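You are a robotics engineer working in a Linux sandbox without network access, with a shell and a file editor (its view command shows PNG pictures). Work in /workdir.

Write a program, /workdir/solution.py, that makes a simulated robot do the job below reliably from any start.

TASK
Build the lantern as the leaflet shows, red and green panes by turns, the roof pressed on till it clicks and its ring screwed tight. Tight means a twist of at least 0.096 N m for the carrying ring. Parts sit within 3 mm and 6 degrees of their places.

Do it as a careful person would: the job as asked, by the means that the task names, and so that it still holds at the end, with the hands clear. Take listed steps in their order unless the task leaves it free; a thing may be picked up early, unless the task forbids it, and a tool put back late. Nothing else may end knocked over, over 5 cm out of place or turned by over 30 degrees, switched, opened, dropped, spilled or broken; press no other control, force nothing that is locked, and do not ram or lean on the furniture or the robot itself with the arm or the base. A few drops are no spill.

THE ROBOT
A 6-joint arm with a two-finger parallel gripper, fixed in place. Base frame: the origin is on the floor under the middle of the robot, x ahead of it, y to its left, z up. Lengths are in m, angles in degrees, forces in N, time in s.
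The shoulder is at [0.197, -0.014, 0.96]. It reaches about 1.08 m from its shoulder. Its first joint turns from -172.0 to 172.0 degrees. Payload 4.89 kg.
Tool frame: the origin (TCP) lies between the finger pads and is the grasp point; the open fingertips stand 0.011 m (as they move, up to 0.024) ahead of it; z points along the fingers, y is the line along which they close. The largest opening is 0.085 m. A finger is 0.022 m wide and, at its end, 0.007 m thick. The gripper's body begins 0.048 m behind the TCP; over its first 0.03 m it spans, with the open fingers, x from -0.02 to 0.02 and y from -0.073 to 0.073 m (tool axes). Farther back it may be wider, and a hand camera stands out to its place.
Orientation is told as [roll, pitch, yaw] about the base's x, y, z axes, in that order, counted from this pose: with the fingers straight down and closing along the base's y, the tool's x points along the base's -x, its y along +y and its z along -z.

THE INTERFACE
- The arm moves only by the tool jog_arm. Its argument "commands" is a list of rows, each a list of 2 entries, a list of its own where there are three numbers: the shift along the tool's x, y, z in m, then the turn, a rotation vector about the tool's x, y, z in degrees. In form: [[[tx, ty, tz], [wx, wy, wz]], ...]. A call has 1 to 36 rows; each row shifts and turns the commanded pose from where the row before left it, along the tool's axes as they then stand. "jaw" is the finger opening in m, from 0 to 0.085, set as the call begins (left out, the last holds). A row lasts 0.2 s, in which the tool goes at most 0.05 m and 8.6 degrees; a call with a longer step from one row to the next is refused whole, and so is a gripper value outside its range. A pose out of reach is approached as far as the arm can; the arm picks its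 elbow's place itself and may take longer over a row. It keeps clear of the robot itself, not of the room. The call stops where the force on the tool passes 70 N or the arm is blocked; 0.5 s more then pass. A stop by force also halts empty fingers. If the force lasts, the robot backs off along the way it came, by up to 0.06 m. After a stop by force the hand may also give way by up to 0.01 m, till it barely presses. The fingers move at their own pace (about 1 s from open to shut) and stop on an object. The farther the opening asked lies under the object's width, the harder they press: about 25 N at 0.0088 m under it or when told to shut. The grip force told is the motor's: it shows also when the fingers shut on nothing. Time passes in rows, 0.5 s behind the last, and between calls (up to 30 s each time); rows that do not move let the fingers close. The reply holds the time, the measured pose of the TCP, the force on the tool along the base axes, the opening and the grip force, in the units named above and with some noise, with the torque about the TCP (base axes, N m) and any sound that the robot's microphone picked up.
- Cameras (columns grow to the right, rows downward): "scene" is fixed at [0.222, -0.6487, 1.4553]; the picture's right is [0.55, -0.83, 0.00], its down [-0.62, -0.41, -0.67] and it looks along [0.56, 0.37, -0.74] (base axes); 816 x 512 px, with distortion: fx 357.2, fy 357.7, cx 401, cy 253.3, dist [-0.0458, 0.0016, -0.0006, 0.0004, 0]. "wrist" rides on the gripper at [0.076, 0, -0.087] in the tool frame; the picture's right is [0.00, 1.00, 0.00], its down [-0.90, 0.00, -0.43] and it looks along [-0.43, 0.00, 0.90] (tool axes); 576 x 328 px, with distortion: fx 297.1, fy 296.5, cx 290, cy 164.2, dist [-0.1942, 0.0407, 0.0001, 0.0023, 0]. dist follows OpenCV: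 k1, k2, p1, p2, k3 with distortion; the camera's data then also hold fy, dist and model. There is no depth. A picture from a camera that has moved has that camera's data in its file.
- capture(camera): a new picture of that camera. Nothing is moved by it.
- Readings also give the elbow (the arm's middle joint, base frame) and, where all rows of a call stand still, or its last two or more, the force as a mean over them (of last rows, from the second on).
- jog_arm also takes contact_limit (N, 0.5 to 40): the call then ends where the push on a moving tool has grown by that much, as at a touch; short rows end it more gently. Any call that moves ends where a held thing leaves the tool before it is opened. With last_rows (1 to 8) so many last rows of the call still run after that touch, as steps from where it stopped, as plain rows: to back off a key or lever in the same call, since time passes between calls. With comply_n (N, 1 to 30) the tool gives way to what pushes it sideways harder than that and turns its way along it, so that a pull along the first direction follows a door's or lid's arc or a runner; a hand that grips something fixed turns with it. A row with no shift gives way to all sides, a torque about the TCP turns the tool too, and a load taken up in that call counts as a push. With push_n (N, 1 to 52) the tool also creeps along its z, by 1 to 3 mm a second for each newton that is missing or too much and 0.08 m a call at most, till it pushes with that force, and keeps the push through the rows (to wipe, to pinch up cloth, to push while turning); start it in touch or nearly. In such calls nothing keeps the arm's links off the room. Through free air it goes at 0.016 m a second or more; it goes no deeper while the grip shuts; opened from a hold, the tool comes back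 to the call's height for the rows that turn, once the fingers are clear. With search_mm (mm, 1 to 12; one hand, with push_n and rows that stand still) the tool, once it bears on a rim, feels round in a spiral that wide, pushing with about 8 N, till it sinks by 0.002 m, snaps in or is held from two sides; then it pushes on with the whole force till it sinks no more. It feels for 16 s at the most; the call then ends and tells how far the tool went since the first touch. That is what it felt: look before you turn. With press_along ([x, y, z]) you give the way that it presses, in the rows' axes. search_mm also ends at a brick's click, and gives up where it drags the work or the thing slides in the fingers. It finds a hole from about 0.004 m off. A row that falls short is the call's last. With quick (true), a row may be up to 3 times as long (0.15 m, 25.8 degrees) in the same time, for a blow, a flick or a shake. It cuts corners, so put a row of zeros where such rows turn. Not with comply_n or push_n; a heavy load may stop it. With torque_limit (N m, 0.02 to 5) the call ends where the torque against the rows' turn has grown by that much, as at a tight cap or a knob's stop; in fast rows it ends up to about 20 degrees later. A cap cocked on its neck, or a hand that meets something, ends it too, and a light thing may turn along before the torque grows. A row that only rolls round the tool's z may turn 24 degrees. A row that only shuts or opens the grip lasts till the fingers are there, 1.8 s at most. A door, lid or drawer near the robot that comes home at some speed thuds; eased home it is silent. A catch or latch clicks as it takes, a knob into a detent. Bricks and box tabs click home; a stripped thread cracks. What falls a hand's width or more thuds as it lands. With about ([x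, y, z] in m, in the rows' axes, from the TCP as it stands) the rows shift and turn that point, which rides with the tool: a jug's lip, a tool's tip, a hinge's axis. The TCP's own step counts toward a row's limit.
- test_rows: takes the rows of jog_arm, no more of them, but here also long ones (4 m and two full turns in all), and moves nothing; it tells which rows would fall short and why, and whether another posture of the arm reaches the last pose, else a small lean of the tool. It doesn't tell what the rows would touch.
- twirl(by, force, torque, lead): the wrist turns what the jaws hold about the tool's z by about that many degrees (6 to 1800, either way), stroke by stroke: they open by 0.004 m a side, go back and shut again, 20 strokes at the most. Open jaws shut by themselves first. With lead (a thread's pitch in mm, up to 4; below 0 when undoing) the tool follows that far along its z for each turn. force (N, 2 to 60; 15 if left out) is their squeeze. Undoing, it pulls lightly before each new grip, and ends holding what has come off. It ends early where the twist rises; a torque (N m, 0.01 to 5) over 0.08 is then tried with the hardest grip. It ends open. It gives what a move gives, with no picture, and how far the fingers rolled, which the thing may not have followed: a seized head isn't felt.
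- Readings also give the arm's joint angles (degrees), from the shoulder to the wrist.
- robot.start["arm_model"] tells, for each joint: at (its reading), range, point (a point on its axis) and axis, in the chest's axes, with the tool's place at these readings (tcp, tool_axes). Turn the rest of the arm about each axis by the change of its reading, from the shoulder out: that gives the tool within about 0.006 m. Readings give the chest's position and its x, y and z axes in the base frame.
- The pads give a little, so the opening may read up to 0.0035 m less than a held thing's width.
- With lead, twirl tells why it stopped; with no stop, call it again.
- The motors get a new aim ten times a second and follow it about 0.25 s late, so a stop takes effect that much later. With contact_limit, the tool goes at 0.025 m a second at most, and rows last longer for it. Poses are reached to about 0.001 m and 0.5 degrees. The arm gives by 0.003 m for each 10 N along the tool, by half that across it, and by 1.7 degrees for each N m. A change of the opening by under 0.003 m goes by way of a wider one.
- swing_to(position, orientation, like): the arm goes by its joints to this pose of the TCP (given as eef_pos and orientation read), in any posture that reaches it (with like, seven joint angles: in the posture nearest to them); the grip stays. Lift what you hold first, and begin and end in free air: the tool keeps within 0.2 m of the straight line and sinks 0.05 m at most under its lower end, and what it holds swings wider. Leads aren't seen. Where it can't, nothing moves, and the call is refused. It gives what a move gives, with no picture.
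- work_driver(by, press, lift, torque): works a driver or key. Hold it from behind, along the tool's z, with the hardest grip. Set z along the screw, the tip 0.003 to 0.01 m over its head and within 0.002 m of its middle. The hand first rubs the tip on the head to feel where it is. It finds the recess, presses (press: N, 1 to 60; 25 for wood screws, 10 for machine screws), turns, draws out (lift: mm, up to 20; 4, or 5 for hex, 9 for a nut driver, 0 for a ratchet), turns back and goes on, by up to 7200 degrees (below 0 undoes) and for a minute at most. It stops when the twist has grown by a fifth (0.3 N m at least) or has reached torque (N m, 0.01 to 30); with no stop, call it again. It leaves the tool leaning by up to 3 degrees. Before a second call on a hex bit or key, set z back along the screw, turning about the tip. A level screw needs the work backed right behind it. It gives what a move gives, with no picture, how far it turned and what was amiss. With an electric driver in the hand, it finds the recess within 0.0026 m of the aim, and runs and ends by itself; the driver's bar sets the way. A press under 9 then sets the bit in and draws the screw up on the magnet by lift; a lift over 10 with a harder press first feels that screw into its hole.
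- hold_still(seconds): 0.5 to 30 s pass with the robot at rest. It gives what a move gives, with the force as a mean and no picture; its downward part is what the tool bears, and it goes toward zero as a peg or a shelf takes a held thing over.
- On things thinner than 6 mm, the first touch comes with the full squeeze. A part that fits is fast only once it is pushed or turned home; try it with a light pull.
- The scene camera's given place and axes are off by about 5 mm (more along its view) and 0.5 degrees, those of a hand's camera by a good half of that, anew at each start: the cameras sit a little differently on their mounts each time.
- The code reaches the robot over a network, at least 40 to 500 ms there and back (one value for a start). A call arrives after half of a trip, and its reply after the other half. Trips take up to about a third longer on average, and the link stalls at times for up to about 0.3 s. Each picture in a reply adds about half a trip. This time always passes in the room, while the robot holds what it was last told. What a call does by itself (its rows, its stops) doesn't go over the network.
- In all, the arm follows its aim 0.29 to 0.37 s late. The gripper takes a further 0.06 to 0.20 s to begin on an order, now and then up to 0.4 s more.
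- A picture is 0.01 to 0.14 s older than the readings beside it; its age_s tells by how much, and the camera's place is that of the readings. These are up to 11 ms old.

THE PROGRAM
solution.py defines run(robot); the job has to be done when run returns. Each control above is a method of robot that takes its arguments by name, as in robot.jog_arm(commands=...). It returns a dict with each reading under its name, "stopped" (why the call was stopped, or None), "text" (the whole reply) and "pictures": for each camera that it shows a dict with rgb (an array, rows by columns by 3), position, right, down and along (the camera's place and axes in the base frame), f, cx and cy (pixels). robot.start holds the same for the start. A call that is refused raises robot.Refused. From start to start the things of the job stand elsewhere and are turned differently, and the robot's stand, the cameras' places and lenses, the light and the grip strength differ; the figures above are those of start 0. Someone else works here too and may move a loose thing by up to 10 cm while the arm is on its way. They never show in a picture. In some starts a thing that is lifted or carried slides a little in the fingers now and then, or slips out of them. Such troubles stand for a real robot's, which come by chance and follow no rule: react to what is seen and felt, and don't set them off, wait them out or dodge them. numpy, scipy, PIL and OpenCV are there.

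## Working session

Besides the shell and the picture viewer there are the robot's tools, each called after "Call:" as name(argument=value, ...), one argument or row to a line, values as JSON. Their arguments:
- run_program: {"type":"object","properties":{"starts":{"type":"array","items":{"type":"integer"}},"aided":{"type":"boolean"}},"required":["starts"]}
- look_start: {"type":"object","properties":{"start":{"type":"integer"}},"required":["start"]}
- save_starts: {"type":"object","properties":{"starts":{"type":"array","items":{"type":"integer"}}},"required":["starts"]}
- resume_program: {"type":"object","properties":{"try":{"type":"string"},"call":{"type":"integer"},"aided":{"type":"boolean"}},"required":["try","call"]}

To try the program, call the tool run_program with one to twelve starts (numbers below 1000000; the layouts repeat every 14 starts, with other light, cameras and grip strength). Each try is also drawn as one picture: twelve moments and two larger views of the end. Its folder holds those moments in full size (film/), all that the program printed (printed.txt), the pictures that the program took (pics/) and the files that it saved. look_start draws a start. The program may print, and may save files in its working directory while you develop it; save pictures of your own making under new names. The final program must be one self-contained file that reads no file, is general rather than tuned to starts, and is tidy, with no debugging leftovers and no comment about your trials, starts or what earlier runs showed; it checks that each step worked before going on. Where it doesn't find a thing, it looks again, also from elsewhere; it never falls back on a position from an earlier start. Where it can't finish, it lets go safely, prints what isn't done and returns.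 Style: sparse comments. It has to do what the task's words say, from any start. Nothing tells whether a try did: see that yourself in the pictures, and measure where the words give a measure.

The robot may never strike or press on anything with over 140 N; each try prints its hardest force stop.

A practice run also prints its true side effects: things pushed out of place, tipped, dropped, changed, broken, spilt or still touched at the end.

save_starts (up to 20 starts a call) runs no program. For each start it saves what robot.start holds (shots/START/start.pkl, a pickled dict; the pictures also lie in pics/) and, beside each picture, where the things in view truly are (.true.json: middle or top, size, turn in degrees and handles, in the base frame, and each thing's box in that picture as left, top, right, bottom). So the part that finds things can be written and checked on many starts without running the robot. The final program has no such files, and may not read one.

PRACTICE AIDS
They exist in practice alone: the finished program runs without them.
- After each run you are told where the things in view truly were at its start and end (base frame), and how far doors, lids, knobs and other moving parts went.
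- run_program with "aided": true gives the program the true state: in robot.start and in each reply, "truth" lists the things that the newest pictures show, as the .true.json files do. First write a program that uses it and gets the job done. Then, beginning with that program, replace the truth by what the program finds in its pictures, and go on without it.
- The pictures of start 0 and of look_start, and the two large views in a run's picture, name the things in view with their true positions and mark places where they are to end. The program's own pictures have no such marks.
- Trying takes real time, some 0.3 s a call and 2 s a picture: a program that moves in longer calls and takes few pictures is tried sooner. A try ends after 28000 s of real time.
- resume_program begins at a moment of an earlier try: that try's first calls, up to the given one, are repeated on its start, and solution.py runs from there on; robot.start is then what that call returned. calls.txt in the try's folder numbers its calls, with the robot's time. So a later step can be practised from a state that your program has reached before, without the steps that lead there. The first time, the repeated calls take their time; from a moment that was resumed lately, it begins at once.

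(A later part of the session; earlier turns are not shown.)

```bash
cd /workdir; ls; ls dev; wc -l src/*.py
```

```text
dev
pics
runs
shots
solution.py
src
start0
v
basefit.pkl
build.py
dr.py
e1.py
e2.py
e3.py
e4.py
e5.py
e6.py
e7.py
e8.py
g1.py
g2.py
h0.npy
kin0.py
lay.py
lib0.py
mont.py
mont2.py
off.py
sh.sh
skip.py
slips.py
sn.py
src_v1
t1.py
t10.py
t11.py
t12.py
t13.py
t14.py
t15.py
t16.py
t2.py
t3.py
t4.py
t5.py
t6.py
t7.py
t8.py
t9.py
vis0.py
wrap.py
x_drop.py
x_pop.py
  177 src/p1_geom.py
  459 src/p2_vision.py
  219 src/p3_arm.py
  328 src/p4_job.py
  440 src/p5_steps.py
 1623 total
```

```bash
cd /workdir; cat src/p4_job.py
```

```text
# Where each part is gripped: height on the part, how far behind the fingertips, opening to come with, width.
GRIPS = {"cup": (46, 13, 62, 43.6), "tea": (13.5, 5, 56, 38.1), "roof": (58, 5.5, 44, 25.5), "ring": (31, 15, 30, 6),
         "red": (52, 10, 16, 2.9), "green": (52, 10, 16, 2.9), "band": (20, 8, 16, 2.9)}
HOVER, MOST_LEAN, UPRIGHT_COST, LAID_COST = 45, 58, 13, 100
NO_OBSTACLES = np.zeros((0, 4))

Grasp = namedtuple("Grasp", "tool opening width")


class Thing:
    def __init__(self, kind, frame=None, rack=None):
        self.kind, self.rack = kind, rack
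        self.frame = np.eye(4) if frame is None else frame
        self.shape, self.blockers = SHAPES[kind], []
        self.hold = self.width = None

    @property
    def place(self):
        return at(self.frame)

    @property
    def upright(self):
        return tilt_of(self.frame) < 1.5

    def parts(self):
        return placed(self.frame, self.shape)


def backed(tool, distance):
    return tool @ pose((0, 0, -distance))


def lean_of(tool):
    return 180 - tilt_of(tool)


def view_pose(target, distance, yaw, slant):
    """The pose from which the camera looks at the target, at that slant from upright."""
    return tool_pose(target, yaw, slant - 25.4) @ pose(-np.array([76 - 0.429 * distance, 0, 0.903 * distance - 87]))


def upright_grasps(point, behind, opening, width, yaws, most_lean=MOST_LEAN):
    """Grasps from above with their costs, the least leaning first."""
    options = [(abs(lean) + 10 * (lean != 0) + 0.04 * abs(wrap(yaw - bearing(point))), yaw, lean)
               for yaw in yaws for size in range(0, most_lean, 3) for lean in {size, -size}]
    for cost, yaw, lean in sorted(options):
        yield cost, Grasp(tool_pose(point, yaw, lean) @ pose((0, 0, behind - fingertip(width))), opening, width)


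def fallen_holds(kind):
    """Ways to hold a fallen part: a point on it, the line along which the fingers close, its width there."""
    x, y, z = np.eye(3)
    height, _, _, width = GRIPS[kind]
    if kind in SHEETS:
        top = SHEETS[kind]
        return ([(x * side + z * height, y, width) for side in (0, -17, 17)]
                + [(z * height, x, SHEET_WIDTH), (z * top / 2, x, SHEET_WIDTH), (z * top / 2, z, top)])
    if kind == "ring":
        return [(z * height, x, HOOP_WIDTH), (z * height, y, width)]
    return [(z * height, towards(angle), width) for angle in range(0, 180, 6)]


def low_grasp(point, across, lean, width, floor):
    """The tool's pose for fingers that close on the point along a line, their tips no lower than the floor."""
    down = across * across[2] - UP
    ahead = pose(turn=across * lean)[:3, :3] @ down / length(down)
    tool = np.eye(4)
    tool[:3, :3] = np.c_[np.cross(across, ahead), across, ahead]
    corner = apply(tool, (11 * np.clip(-4 * tool[2, 0], -1, 1), 0, fingertip(width)))
    inward = apply(tool, (0, 0, fingertip(width) - 10)) - corner
    tool[:3, 3] = point - corner - inward * np.clip((point[2] - floor) / inward[2], 0, 1)
    return raised(tool, max(floor - apply(tool, np.vstack(finger_shape(width)))[:, 2].min(), 0))


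def fallen_grasps(thing):
    """Grasps with their costs; those from which the hand can stand the part up come first."""
    floor, options = np.vstack(thing.parts())[:, 2].min(), []
    for point, line, width in fallen_holds(thing.kind):
        across = thing.frame[:3, :3] @ line
        if abs(across[2]) > np.sin(np.radians(MOST_LEAN)):
            continue
        for side, lean in product((1, -1), range(-55, 56, 5)):
            tool = low_grasp(apply(thing.frame, point), side * across, lean, width, floor)
            stood = inverse(thing.frame) @ tool
            cost = max(lean_of(tool), lean_of(stood)) + 12 * (width > 10) + 10 * abs(across[2])
            if lean_of(stood) > MOST_LEAN or lowest(stood, hand_balls(width + 10)) < 2:
                cost = LAID_COST + lean_of(tool) + 30 * abs(across[2])
            if lean_of(tool) < MOST_LEAN:
                options += [(cost + extra, Grasp(tool, width + play, width)) for extra, play in ((0, 18), (8, 10))]
    return sorted(options, key=lambda option: option[0])


class Bench:
    """What lies where on the table, and how the hand gets at it."""

    def __init__(self):
        self.table = self.base = None
        self.loose, self.racks, self.built, self.slots = [], [], [], []

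    def fit(self, thing, shots, reaches=(10, 7, 5, 3, 2, 2), spread=6.0):
        """Corrects a standing thing's pose if the pictures bear it out."""
        frame, support = refine(shots, thing.shape, thing.frame, (spread, spread, 0, 0, 0, 15 * (thing.kind in PERIOD)),
                                COLOURS[thing.kind], reaches, blockers=thing.blockers)
        if np.sort(support)[-2:].mean() < 0.4:
            return False
        thing.frame = frame
        return True

    def detect(self, thing, shots, others, layer=None, shape=None):
        """Searches the whole table for a standing thing, leaving out what the others cover."""
        grid, parts, before = self.table.grid, [part for other in others for part in other.parts()], thing.frame
        masks = [shot[layer or COLOURS[thing.kind]] * (1 - shot.silhouette(parts, 3)) for shot in shots]
        allowed = self.table.allows(grid.places())
        yaws = np.arange(0, PERIOD.get(thing.kind, 1), {"rack": 5, "ring": 30}.get(thing.kind, 10))
        for _ in range(4):
            score, thing.frame = search(grid, shots, masks, probes(shape or thing.shape), self.table.z, yaws, allowed)
            if score < 0.35:
                break
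            if thing is self.base and not self.racks:
                thing.frame, _ = refine(shots, thing.shape, thing.frame, (10, 10, 10, 0, 0, 20), calibrate=True)
                self.table.z = thing.place[2]
            if self.fit(thing, shots, (8, 5, 3, 2, 2)):
                return True
            allowed &= length(grid.places() - thing.place[:2]) > 30
        thing.frame = before
        return False

    def take_stock(self, shots):
        """Finds every part of the kit; returns the name of the first that it misses."""
        self.table = Table(shots)
        self.base, self.loose, self.racks = Thing("base"), [], []
        if not self.detect(self.base, shots, []):
            return NAMES["base"]
        self.table.chart(shots)
        for kind in ("roof", "cup", "ring", "tea"):
            thing = Thing(kind)
            if not self.detect(thing, shots, [self.base] + self.loose):
                return NAMES[kind]
            self.loose.append(thing)
        for height in (PANE_HEIGHT, BAND_HEIGHT):
            rack, glass = Thing("rack"), height == PANE_HEIGHT
            rack.blockers = racked_shape(height)
            if not self.detect(rack, shots, self.things(), *(("glass", rack.blockers) if glass else ())):
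                return "racks"
            self.racks.append(rack)
            for y in SLOTS:
                frame = rack.frame @ pose((0, y, SLOT_FLOOR))
                self.loose.append(Thing(pane_colour(shots, frame) if glass else "band", frame, rack))
        kinds = [thing.kind for thing in self.loose]
        return None if kinds.count("red") == kinds.count("green") == 3 else "three red and three green panes"

    def refit(self, shots):
        """Fits everything anew, once the camera's mount and the table's height are known."""
        rise, self.table.z = self.base.place[2] - self.table.z, self.base.place[2]
        for thing in self.loose + self.racks:
            thing.frame = raised(thing.frame, rise)
        for thing in self.loose + self.racks:
            before = thing.frame
            if thing.kind not in SHEETS and thing.upright and self.fit(thing, shots):
                self.carry_along(thing, thing.frame @ inverse(before))

    def carry_along(self, rack, change):
        for sheet in self.loose:
            if sheet.rack is rack:
                sheet.frame = change @ sheet.frame

    def refresh(self, shots, skipped):
        """Corrects the places of the things that stand free; returns those that it saw."""
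        seen = []
        for thing in [self.base] + self.loose:
            if thing is not skipped and (thing.kind in SHEETS or not thing.upright or self.fit(thing, shots)
                                         or self.detect(thing, shots, seen)):
                seen.append(thing)
        return seen

    def things(self, *skipped):
        built = [Thing(thing.kind, self.base.frame @ thing.frame) for thing in self.built]
        return [thing for thing in [self.base] + built + self.loose + self.racks if thing not in skipped]

    def locate(self, thing, shots, grid):
        return locate(thing.kind, shots, self.table, grid, [(t.kind, t.frame) for t in self.things(thing)])

    def rest(self, thing, frame):
        """Takes over a fallen part's pose: set onto what bears it, a sheet with its foot where it last was."""
        if thing.kind in SHEETS:
            frame = min((frame, frame @ pose((0, 0, SHEETS[thing.kind]), (180, 0, 0))),
                        key=lambda f: length(at(f)[:2] - thing.place[:2]) - 200 * f[2, 2])
        foot = np.vstack(placed(frame, BULK[thing.kind]))[:, 2].min() - self.table.z
        gap = min((0, SLOT_FLOOR, RACK_HEIGHT) - foot, key=abs)
        thing.frame, thing.rack = raised(frame, gap * (abs(gap) < 3.5)), None

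    def add(self, thing, local):
        self.loose.remove(thing)
        thing.frame = local
        self.built.append(thing)
        if thing.kind == "roof":
            self.base.shape = self.base.shape + thing.parts()
        else:
            self.base.blockers = self.base.blockers + thing.parts()

    def obstacles(self, *skipped):
        parts = [part for thing in self.things(*skipped) for part in placed(thing.frame, BULK[thing.kind])]
        rim = self.table.leaflet_rim()
        return np.vstack([columns(parts), np.c_[rim, np.tile((8, self.table.z + 280), (len(rim), 1))]])

    def best_grasp(self, options, obstacles, limit=np.inf):
        """The cheapest grasp that is within reach and has room."""
        best = None
        for cost, grasp in options:
            if cost >= limit:
                break
            tool, hand = grasp.tool, hand_balls(grasp.opening)
            if not all(Posture(t).possible for t in (tool, raised(tool, 20), backed(tool, HOVER))):
                continue
            room = min(clearance(backed(tool, distance), hand, obstacles) for distance in (0, HOVER / 2, HOVER))
            room = min(room, clearance(tool, hand_balls(grasp.width), obstacles) + 1.5)
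            cost += 0.8 * max(12 - room, 0)
            if room > 1.5 and cost < limit and lowest(tool, hand, arm=True) > self.table.z:
                limit, best = cost, grasp
        return best

    def plan(self, thing, *skipped, limit=np.inf):
        height, behind, opening, width = GRIPS[thing.kind]
        point = apply(thing.frame, UP * height)
        if not thing.upright:
            options = fallen_grasps(thing)
        elif thing.kind in SHEETS or thing.kind == "ring":
            options = upright_grasps(point, behind, opening, width, yaw_of(thing.frame) + np.array([0, 180]))
        else:
            yaws = bearing(point) + np.arange(0, 360, 10 if radius(point) < 980 else 5)
            options = upright_grasps(point, behind, opening, width, yaws)
        return self.best_grasp(options, self.obstacles(thing, *skipped), limit)

    def free_spots(self, size, obstacles, reach=SITE_RADIUS - 12):
        """Places within reach, with how much room each has beyond that radius."""
        places = self.table.grid.places()[::4, ::4].reshape(-1, 2)
        near = (radius(places) > 560) & (radius(places) < reach)
        places = places[near & self.table.allows(places, size + 8)]
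        return places, (length(places[:, None] - obstacles[:, :2]) - obstacles[:, 2]).min(1) - size

    def can_rest(self, thing, seat, obstacles, room, limit=UPRIGHT_COST):
        """Whether the hand can put the held part there, and take it again by a grasp that costs less than that."""
        tool, hand = seat @ inverse(thing.hold), hand_balls(thing.width + 10)
        return (Posture(tool).possible and Posture(backed(tool, HOVER)).possible
                and min(clearance(t, hand, obstacles) for t in (tool, backed(tool, HOVER))) > room
                and lowest(tool, hand, arm=True) > self.table.z - 1
                and self.plan(Thing(thing.kind, seat), thing, limit=limit))

    def empty_slot(self, sheet):
        """A slot for the held sheet from which an upright hand can take it."""
        obstacles = self.obstacles(sheet)
        for slot in sorted(self.slots, key=lambda s: radius(s.place)):
            seat = standing(slot.place, wrap(yaw_of(slot.frame), 180, yaw_of(sheet.frame)))
            empty = all(length(other.place - slot.place) > 20 for other in self.loose if other is not sheet)
            if empty and self.can_rest(sheet, seat, obstacles, 4):
                return Thing(sheet.kind, seat, slot.rack)
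        return None

    def resting_place(self, thing, avoid):
        """Where to stand a held part for an upright hand; if the hand can't lean that far, where to lay it."""
        obstacles = self.obstacles(thing)
        places, room = self.free_spots(65 if thing.kind == "roof" else 28, np.vstack([obstacles, avoid]))
        order = np.argsort(length(places - thing.place[:2]) + 8 * np.maximum(60 - room, 0))
        rests = [(standing((0, 0, 0), -yaw_of(inverse(thing.hold))), UPRIGHT_COST)]
        if not thing.upright:
            laid = standing((0, 0, 0), 180 - heading(thing.frame[:3, 2])) @ pose(-thing.place) @ thing.frame
            corners = np.vstack(placed(laid, thing.shape))
            rests.append((pose(-np.r_[corners[:, :2].mean(0), corners[:, 2].min()]) @ laid, LAID_COST - 10))
        for rest, limit in rests:
            tool = rest @ inverse(thing.hold)
            if lean_of(tool) > MOST_LEAN + 1 or lowest(tool, hand_balls(thing.width + 10)) < -1:
                continue
            for k, turn in product(order[room[order] > 12][:900:3], sorted(range(-150, 181, 30), key=abs)):
                seat = standing([*places[k], self.table.z], bearing(places[k]) + turn) @ rest
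                if self.can_rest(thing, seat, obstacles, 8, limit):
                    return seat
        return None

    def good_sites(self, places, margin=0):
        """Whether the hand can work on the base, and at the racks, with the base at these places."""
        good = radius(places) < SITE_RADIUS - margin
        for sheet in self.loose:
            good &= sheet.rack is None or length(places[..., :2] - sheet.place[:2]) > 120 + margin
        return good

    def lanes(self):
        """The room that the hand needs for the parts that the base keeps it from."""
        lanes = [NO_OBSTACLES]
        for thing in self.loose:
            grasp = thing.rack is None and not self.plan(thing) and self.plan(thing, self.base)
            if grasp:
                balls = np.vstack([all_balls(backed(grasp.tool, d), hand_balls(grasp.opening)) for d in (0, HOVER)])
                lanes.append(balls[balls[:, 2] - balls[:, 3] < self.table.z + POST_TOP + 10][:, [0, 1, 3, 2]])
        return np.vstack(lanes)

    def choose_site(self, lanes, *skipped):
        """The base's shortest way out of these lanes or, if there are none, to a good place."""
        obstacles = self.obstacles(self.base, *skipped)
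        obstacles = obstacles[length(obstacles[:, :2] - self.base.place[:2]) > 60]
        places, room = self.free_spots(BASE_RADIUS, np.vstack([obstacles, lanes]), 960)
        good = (room > 12) & (self.good_sites(places, 12) | (len(lanes) > 0))
        for goal in sorted(places[good], key=lambda place: length(place - self.base.place[:2])):
            path = np.linspace(self.base.place[:2], goal, 16)
            gaps = length(path[:, None] - obstacles[:, :2]) - obstacles[:, 2] - BASE_RADIUS
            if (gaps >= np.minimum(gaps[0] - 0.5, 8)).all():
                return path
        raise Trouble("there is no room for the base within reach")

    def must_go_first(self, thing, path):
        """Whether the thing lies in the base's way, or could not be gripped once the base is at its end."""
        before, self.base.frame = self.base.frame, standing([*path[-1], self.table.z], yaw_of(self.base.frame))
        result = length(path - thing.place[:2]).min() < 110 or not self.plan(thing)
        self.base.frame = before
        return result

    def base_grasp(self, way):
        """A grasp on one of the base's posts that stays within reach, if possible the one that leads the way."""
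        obstacles = self.obstacles(self.base)
        for angle in sorted(yaw_of(self.base.frame) + np.arange(30, 390, 60), key=lambda a: -towards(a) @ way):
            point = self.base.place + towards(angle) * 61 + UP * 96
            options = ((cost, grasp) for cost, grasp in upright_grasps(point, 12, 34, 17, [angle + 180], 36)
                       if all(Posture(pose(way) @ backed(grasp.tool, d)).possible for d in (0, HOVER)))
            grasp = self.best_grasp(options, obstacles)
            if grasp:
                return grasp
        raise Trouble("there is no way to grip the base")
```

```bash
cd /workdir; cat src/p5_steps.py
```

```text
# The leaflet's steps: the part, its place in the base, the turns that suit it, the height of the rim that it passes.
SIDES = np.arange(0, 360, 60)
STEPS = ([("cup", pose(UP * FLOOR), SIDES + 90, PEG_TOP), ("tea", pose(UP * TEA_SEAT), SIDES + 90, FLOOR + CUP_HEIGHT)]
         + [(kind, standing(towards(angle) * CHANNEL + UP * height, angle + 90), (0, 180), POST_TOP)
            for kind, height, angles in (("red", FLOOR, SIDES[::2]), ("green", FLOOR, SIDES[1::2]),
                                         ("band", FLOOR + PANE_HEIGHT, SIDES)) for angle in angles]
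         + [("roof", pose(UP * ROOF_SEAT), SIDES, POST_TOP),
            ("ring", pose(UP * RING_START), np.arange(0, 360, 10), ROOF_SEAT + STUD_TOP)])
PECKS = [(0, 0), (0, 0), (0, 1.5), (0, -1.5), (2, 0), (-2, 0), (0, 0)]
WIDE_REACHES = (16, 12, 8, 5, 3, 2, 2)
TIGHT = 0.15


class Job:
    def __init__(self, robot):
        self.arm, self.bench = Arm(robot), Bench()
        self.held, self.searches = None, 0

    # Looking

    def look(self):
        shot = self.arm.look()
        if self.held:
            shot.seen *= 1 - shot.silhouette(placed(shot.tool @ self.held.hold, self.held.shape), 6)
        return shot

    def sweep(self, shift):
        """Pictures of the whole table."""
        shots = []
        for distance, lean, angles in ((590, 0, (-66, -44, -22, 0)), (760, 6, (-6, -24, -42, -60))):
            for angle in np.add(angles, shift):
                self.arm.travel(tool_pose(polar(distance, angle, 1130), angle, lean), 1130, None if self.held else 85)
                shots.append(self.look())
        return shots

    def views(self, target, distance, angles, least_height):
        """Pictures of a place from several sides, each given as a turn and a slant."""
        shots = []
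        for turn, slant in angles:
            for share in (1, 0.7, 0.4, 0):
                goal = view_pose(target, distance, bearing(target) + turn * share, slant)
                goal = within_reach(backed(goal, max(least_height - at(goal)[2], 0)))
                if Posture(goal).stretch < STRETCH + 2 and abs(Posture(goal).roll) < ROLL_LIMIT:
                    self.arm.travel(goal, self.safe_height() + 10, None if self.held else 85)
                    break
            shots.append(self.look())
        return shots

    def survey(self):
        for shift in (0, 9, -9):
            shots = self.sweep(shift)
            self.arm.eye.mount, self.arm.eye.wood = np.eye(4), wood_colour(shots)
            missing = self.bench.take_stock(shots)
            if not missing:
                return shots
        raise Trouble("could not find the " + missing)

    def seek_base(self):
        for shift in (0, 9, -9):
            if self.bench.base in self.bench.refresh(self.sweep(shift), self.held):
                return
        raise Trouble("could not find the base")

    def measure_base(self, calibrate=False):
        """Close views of the base; they also tell how the camera sits on its mount."""
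        base, eye = self.bench.base, self.arm.eye
        angles = ((-130, 25), (-60, 45), (0, 20), (60, 45), (130, 25))[::1 if calibrate else 2]
        for _ in range(3):
            shots, mount = self.views(base.place + UP * 60, 230, angles, self.safe_height() + 10), eye.mount
            frame, support = refine(shots, base.shape, base.frame, (10, 10, 10 * calibrate, 0, 0, 20),
                                    reaches=WIDE_REACHES, blockers=base.blockers, calibrate=calibrate)
            if support.min() > 0.3 and support.mean() > 0.5:
                base.frame = frame
                return
            eye.mount = mount
            self.seek_base()
        raise Trouble("could not measure the base")

    def base_stayed(self, shot):
        base = copy(self.bench.base)
        found = self.bench.fit(base, [shot], (5, 3, 2, 2), 2.0)
        before = self.bench.base.frame
        return found and length(base.place - at(before)) + length(turn_between(before, base.frame)) < 0.9

    def find(self, thing):
        """Looks for a part that fell or was moved: round its last place, then over the whole table."""
        bench, centre, best = self.bench, thing.place, (0.0, None)
        for shift, slant, enough in ((0, 38, 0.35), (9, 20, 0.3), (-9, 42, 0.22), (None, 28, 0.22)):
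            self.searches += 1
            angles = [(turn + (0, 18, -18)[self.searches % 3], slant) for turn in (-125, -45, 45, 125)]
            target = np.r_[centre[:2], bench.table.z + 15]
            shots = self.views(target, 220, angles, self.safe_height() - 20)
            best = max(best, bench.locate(thing, shots, Grid(target, 140, 2.5)), key=lambda result: result[0])
            if best[0] > enough:
                return bench.rest(thing, best[1])
            if shift is not None:
                shots = self.sweep(shift)
                bench.refresh(shots, thing)
                plain, frame = bench.locate(thing, shots, bench.table.grid)
                centre = at(frame) if plain > 0.15 else centre
        raise Trouble("could not find the " + NAMES[thing.kind])

    def sight(self, thing):
        """Checks, from just above it, that a standing part is where it was; False if it is far off."""
        shot, before = self.look(), thing.frame
        if thing.kind in SHEETS:
            frame, plain = sight_sheet(shot, before, SHEETS[thing.kind], COLOURS[thing.kind], across=9, along=12)
            if plain < 0.4:
                raise Lost("it isn't where it stood")
            x, y, _ = at(inverse(before) @ frame)
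            if thing.rack:
                change = pose(before[:3, 1] * y)
                thing.rack.frame = change @ thing.rack.frame
                self.bench.carry_along(thing.rack, change)
            thing.frame = before @ pose((x, y, 0))
        elif not self.bench.fit(thing, [shot], WIDE_REACHES):
            raise Lost("it isn't where it stood")
        return length(thing.place - at(before)) < 8

    def check_hold(self, shot):
        """Measures how the held part has slid in the fingers."""
        thing = self.held
        frame, colour = shot.tool @ thing.hold, COLOURS[thing.kind]
        if thing.kind in SHEETS:
            found, plain = sight_sheet(shot, frame, SHEETS[thing.kind], colour, along=6, down=14)
            seen = plain > 0.2
        else:
            found, support = max((refine([shot], thing.shape, raised(frame, -drop), (1, 1, 3, 0, 0, 0), colour,
                                         (5, 3, 2, 2)) for drop in range(0, 17, 4)), key=lambda fit: fit[1][0])
            seen = support[0] > 0.3
        shift = at(inverse(frame) @ found) * seen
        thing.hold = thing.hold @ pose(np.sign(shift) * np.maximum(abs(shift) - 0.8, 0))

    # Handling

    def safe_height(self):
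        """The TCP's height at which the fingers and what they hold pass over everything."""
        top = max(part[:, 2].max() for part in self.bench.base.parts())
        return top + 25 + (max(length(at(self.held.hold)), 24) if self.held else 24)

    def rise(self, least=0):
        self.arm.move(raised(self.arm.tool, max(self.safe_height() - at(self.arm.tool)[2], least)), 25)

    def close_on(self, grasp):
        """From the hover to the grasp, by touch, and shuts the fingers."""
        arm = self.arm
        arm.settle(backed(grasp.tool, 22), tolerance=0.6, tries=3)
        met = arm.feel(grasp.tool[:3, 2], [(22, 3)], 5) and length(at(arm.tool) - at(grasp.tool)) > 4
        if not met:
            arm.settle(grasp.tool, tolerance=0.7, tries=3)
            if abs(arm.grip() - grasp.width) < max(1.6, grasp.width / 16):
                return True
            arm.release(grasp.opening)
        arm.move(backed(grasp.tool, HOVER), 15)
        return False

    def grip(self, thing, sighted=True):
        for _ in range(4):
            grasp, before = self.bench.plan(thing), thing.frame
            if not grasp:
                raise Trouble("there is no way to grip the " + NAMES[thing.kind])
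            self.arm.travel(backed(grasp.tool, HOVER), self.safe_height(), grasp.opening)
            if not (sighted and thing.upright) or self.sight(thing):
                break
        tool = thing.frame @ inverse(before) @ grasp.tool
        if not self.close_on(grasp._replace(tool=tool)):
            raise Lost("the fingers didn't find it")
        if thing.kind in ("cup", "tea") and thing.upright:
            thing.frame = standing(thing.place, yaw_of(tool))
        # The pads centre the part and turn it to themselves; they don't take up the hand's other errors.
        miss = at(inverse(self.arm.tool) @ tool) * (1, 0, 1)
        turn = turn_between(self.arm.tool, tool) * (0, 1, thing.kind == "roof")
        if thing.rack:
            self.bench.slots.append(copy(thing))
        thing.hold, thing.rack = pose(miss, turn) @ inverse(tool) @ thing.frame, None
        self.arm.holding = thing.width = self.arm.opening
        self.held = thing

    def pick(self, thing):
        self.grip(thing)
        self.arm.move(raised(self.arm.tool, 20), 5)

    def let_go(self):
        thing, self.held = self.held, None
        thing.frame = self.arm.tool @ thing.hold
        self.arm.release(self.arm.opening + 10)

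    def put_into_slot(self):
        """Puts the held sheet into an empty slot, where it can't topple. False if there is none that takes it."""
        sheet = self.held
        slot = self.bench.empty_slot(sheet)
        if not slot:
            return False
        self.arm.travel(raised(slot.frame @ inverse(sheet.hold), 30), self.safe_height())
        self.check_hold(self.arm.look())
        if not self.lower_into(slot.frame, RACK_HEIGHT - SLOT_FLOOR):
            return False
        self.let_go()
        sheet.frame, sheet.rack = slot.frame, slot.rack
        self.arm.move(backed(self.arm.tool, HOVER), 10)
        return True

    def set_down(self, avoid=NO_OBSTACLES):
        thing = self.held
        if thing.kind in SHEETS and thing.upright and self.put_into_slot():
            return
        seat = self.bench.resting_place(thing, avoid)
        if seat is None:
            raise Trouble("there is no room to set the %s down" % NAMES[thing.kind])
        self.arm.travel(raised(seat @ inverse(thing.hold), 22), self.safe_height())
        self.arm.settle(raised(seat @ inverse(thing.hold), 22), tolerance=1, tries=3)
        self.arm.feel(-UP, [(10, 3), (18, 1.5)], 3)
        self.let_go()
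        thing.frame = seat
        self.arm.move(backed(self.arm.tool, HOVER), 10)

    def take(self, thing):
        """Ends with the part upright in an upright hand, after setting it down nearer if need be."""
        for _ in range(4):
            self.pick(thing)
            if thing.upright and lean_of(self.arm.tool) < 2:
                return
            self.set_down()
        raise Trouble("the %s stays out of reach" % NAMES[thing.kind])

    def recover(self, thing, seat=None):
        """Looks for a lost part. One that fell right over its seat, or over where it stood, is first tried there."""
        if self.held:
            before = thing.frame
            self.let_go()
            guided = thing.kind not in SHEETS or thing.place[2] < self.bench.table.z + POST_TOP - 2
            if seat is not None and guided and length(thing.place[:2] - seat[:2]) < 3:
                thing.frame = standing(seat, yaw_of(thing.frame))
                return
            if tilt_of(before) < 1.5 and length(thing.place[:2] - at(before)[:2]) < 6:
                thing.frame = before
                return
        self.find(thing)

    def drag_base(self, goal):
        arm, base = self.arm, self.bench.base
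        before, way = base.frame, np.r_[goal - base.place[:2], 0]
        grasp = self.bench.base_grasp(way)
        arm.travel(backed(grasp.tool, HOVER), self.safe_height(), grasp.opening)
        if not self.bench.fit(base, [self.look()]):
            return self.seek_base()
        grasp = grasp._replace(tool=base.frame @ inverse(before) @ grasp.tool)
        if length(base.place - at(before)) < 8 and self.close_on(grasp):
            start = at(arm.tool)
            arm.feel(way / length(way), [(length(way), 5)], 15)
            base.frame = pose((at(arm.tool) - start) * (1, 1, 0)) @ base.frame
            arm.release(30)
            arm.move(backed(arm.tool, HOVER), 15)
            if not self.bench.fit(base, [self.look()], WIDE_REACHES):
                self.seek_base()

    def place_base(self):
        """Slides the base to where the hand gets at it and at the parts. True if anything had to be moved."""
        bench = self.bench
        for attempt in range(10):
            lanes = bench.lanes()
            if bench.good_sites(bench.base.place) and not len(lanes):
                return attempt > 0
            small = [thing for thing in bench.loose if thing.kind in ("cup", "tea", "ring") and bench.plan(thing)]
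            path = bench.choose_site(lanes, *small)
            first = [thing for thing in small if bench.must_go_first(thing, path)]
            if not first:
                self.drag_base(path[-1])
                continue
            thing = min(first, key=lambda t: radius(t.place))
            try:
                self.pick(thing)
                self.set_down(np.vstack([lanes, np.c_[path, np.tile((BASE_RADIUS + 10, 0), (len(path), 1))]]))
            except Lost:
                self.recover(thing)
        raise Trouble("could not bring the base within reach")

    def lower_into(self, seat, entry):
        """Lowers the held part to its seat, past a rim that lies so much higher. True if it came to rest there."""
        arm, thing = self.arm, self.held

        def left():
            return at(arm.tool @ thing.hold)[2] - at(seat)[2]

        arm.settle(raised(seat @ inverse(thing.hold), entry + 9), length(at(thing.hold)))
        if thing.kind == "ring":
            # The thread jerks the ring down as it takes; in a hard grip that would unlatch the roof.
            arm.ease_grip(4.5)
        quick = max(entry - 12, 0)
        met = arm.feel(-UP, [(15, 2), (quick, 5), (entry - quick + 1, 2)], 2 if thing.kind == "ring" else 4)
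        if thing.kind in SHEETS:
            if left() > entry - 2.5:
                self.check_hold(arm.look())
            if abs(left() - entry) < 2.5:
                arm.jog([STILL] * 3, push_n=6, search_mm=4, press_along=list(-UP @ arm.tool[:3, :3]))
            if 1.5 < left() < entry - 1:
                met = arm.feel(-UP, [(left() + 7, 3)], 7)
        if met and left() < (11 if thing.kind == "ring" else min(entry / 2, 9)):
            return True
        arm.move(raised(arm.tool, entry + 9 - left()), 5)
        arm.grip()
        return False

    def deliver(self, local, turns, entry):
        """Brings the held part into its place. False if the base turns out to be out of reach."""
        arm, thing, base = self.arm, self.held, self.bench.base
        for x, y in PECKS:
            if thing.kind not in SHEETS:
                self.rise()
                self.check_hold(arm.look())
            seat = min((base.frame @ local @ standing((0, 0, 0), turn) for turn in turns),
                       key=lambda frame: abs(Posture(frame @ inverse(thing.hold)).roll))
            arm.travel(raised(seat @ inverse(thing.hold), entry + 20), self.safe_height())
            shot = None if thing.kind in ("roof", "ring") else self.look()
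            if thing.kind in SHEETS:
                self.check_hold(shot)
            if (shot is None or self.base_stayed(shot)) and self.lower_into(seat @ pose((x, y, 0)), entry):
                return True
            self.measure_base()
            if not self.bench.good_sites(base.place):
                return False
        raise Trouble("the %s doesn't go into its place" % NAMES[thing.kind])

    def install(self, kind, local, turns, rim):
        """Takes the nearest part of that kind to its place in the base, and gets it back if it is lost."""
        arm, bench = self.arm, self.bench
        thing = min((t for t in bench.loose if t.kind == kind), key=lambda t: radius(t.place))
        for _ in range(8):
            try:
                if thing.upright and length(thing.place - at(bench.base.frame @ local)) < 3.5:
                    self.grip(thing, sighted=False)
                    if not arm.feel(-UP, [(9, 1.5)], 4):
                        continue
                else:
                    if self.place_base():
                        self.measure_base()
                    self.take(thing)
                    if not self.deliver(local, turns, rim - at(local)[2]):
                        self.set_down()
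                        continue
                if kind == "roof":
                    self.press_roof()
                self.screw_ring() if kind == "ring" else self.let_go()
            except Lost:
                self.recover(thing, at(bench.base.frame @ local))
                continue
            self.rise(40)
            return bench.add(thing, standing(at(local), yaw_of(inverse(bench.base.frame) @ thing.frame)))
        raise Trouble("could not fit the " + NAMES[kind])

    # The roof and its ring

    def press_roof(self):
        """Presses the held roof on till it clicks, in the end with a wiggle."""
        wiggle = [[(0, 0, 0), (0, 0, turn)] for turn in (2, 2, -2, -2, -2, -2, 2, 2)]
        for force, rows in ((12, [STILL] * 6), (18, [STILL] * 6), (18, wiggle), (28, wiggle)):
            if not self.arm.latched:
                self.arm.jog(rows, push_n=force)
        if not self.arm.latched:
            raise Trouble("the roof doesn't click")

    def latch_roof_again(self):
        """Reaches past the ring for the roof's neck and presses it on."""
        arm, before = self.arm, self.arm.tool
        height, behind, _, width = GRIPS["roof"]
        arm.release(46)
        arm.settle(raised(before, self.bench.base.place[2] + ROOF_SEAT + height - behind + fingertip(width)
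                          - at(before)[2]), tries=3)
        arm.grip()
        self.press_roof()
        arm.release(46)
        arm.settle(before, tries=3)

    def mean_twist(self, count=6):
        twists = []
        for _ in range(count):
            self.arm.jog([STILL])
            twists.append(self.arm.twist)
        return np.mean(twists)

    def tighten(self):
        """Turns the ring on with the hardest grip, leaning on the roof. True once the twist is enough."""
        if self.arm.grip() < GRIPS["ring"][3] / 2:
            raise Lost("the ring isn't on its stud")
        for _ in range(12):
            self.arm.jog([[(0, 0, 0), (0, 0, 1.5)]] * 2, push_n=10)
            if self.mean_twist() > TIGHT:
                return True
        return False

    def screw_ring(self):
        """Runs the ring down by half turns with fingers that barely close on it, then tightens it."""
        arm, ring, centre = self.arm, self.held, at(self.arm.tool)
        ring.frame, self.held = arm.tool @ ring.hold, None
        for stroke in range(1, 17):
            if not arm.latched:
                self.latch_roof_again()
            if Posture(arm.tool).roll > 20:
                arm.release(46)
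                arm.jog([[(0, 0, 0), (0, 0, -22.5)]] * 8)
                arm.settle(tool_pose(centre - UP * RING_PITCH * min(stroke / 2, 4), yaw_of(arm.tool)), tries=3)
            arm.release(9)
            rows = [[(0, 0, 0), (0, 0, 6)]] * round((90 - Posture(arm.tool).roll) / 6)
            if (arm.jog(rows, torque_limit=0.06) or stroke > 13) and self.tighten() and arm.latched:
                return arm.release(46)
        raise Trouble("the ring doesn't get tight")

    def build(self):
        overview = self.survey()
        self.place_base()
        self.measure_base(calibrate=True)
        self.bench.refit(overview)
        for step in STEPS:
            self.install(*step)
        self.rise(60)

    def give_up(self):
        """Sets down what the hand holds and takes the hand away."""
        if self.held:
            try:
                self.set_down()
            except Lost:
                pass
            except Trouble:
                self.arm.holding = False
                self.arm.feel(-UP, [(250, 4)], 4)
        self.arm.release(self.arm.opening + 12)
        self.arm.move(raised(self.arm.tool, 100), 15)


def run(robot):
    job = Job(robot)
    try:
        job.build()
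    except (Trouble, robot.Refused) as trouble:
        left = [NAMES[step[0]] for step in STEPS[len(job.bench.built):]]
        print("Stopped: %s. Not fitted: %s." % (trouble, ", ".join(left)))
        job.give_up()
```

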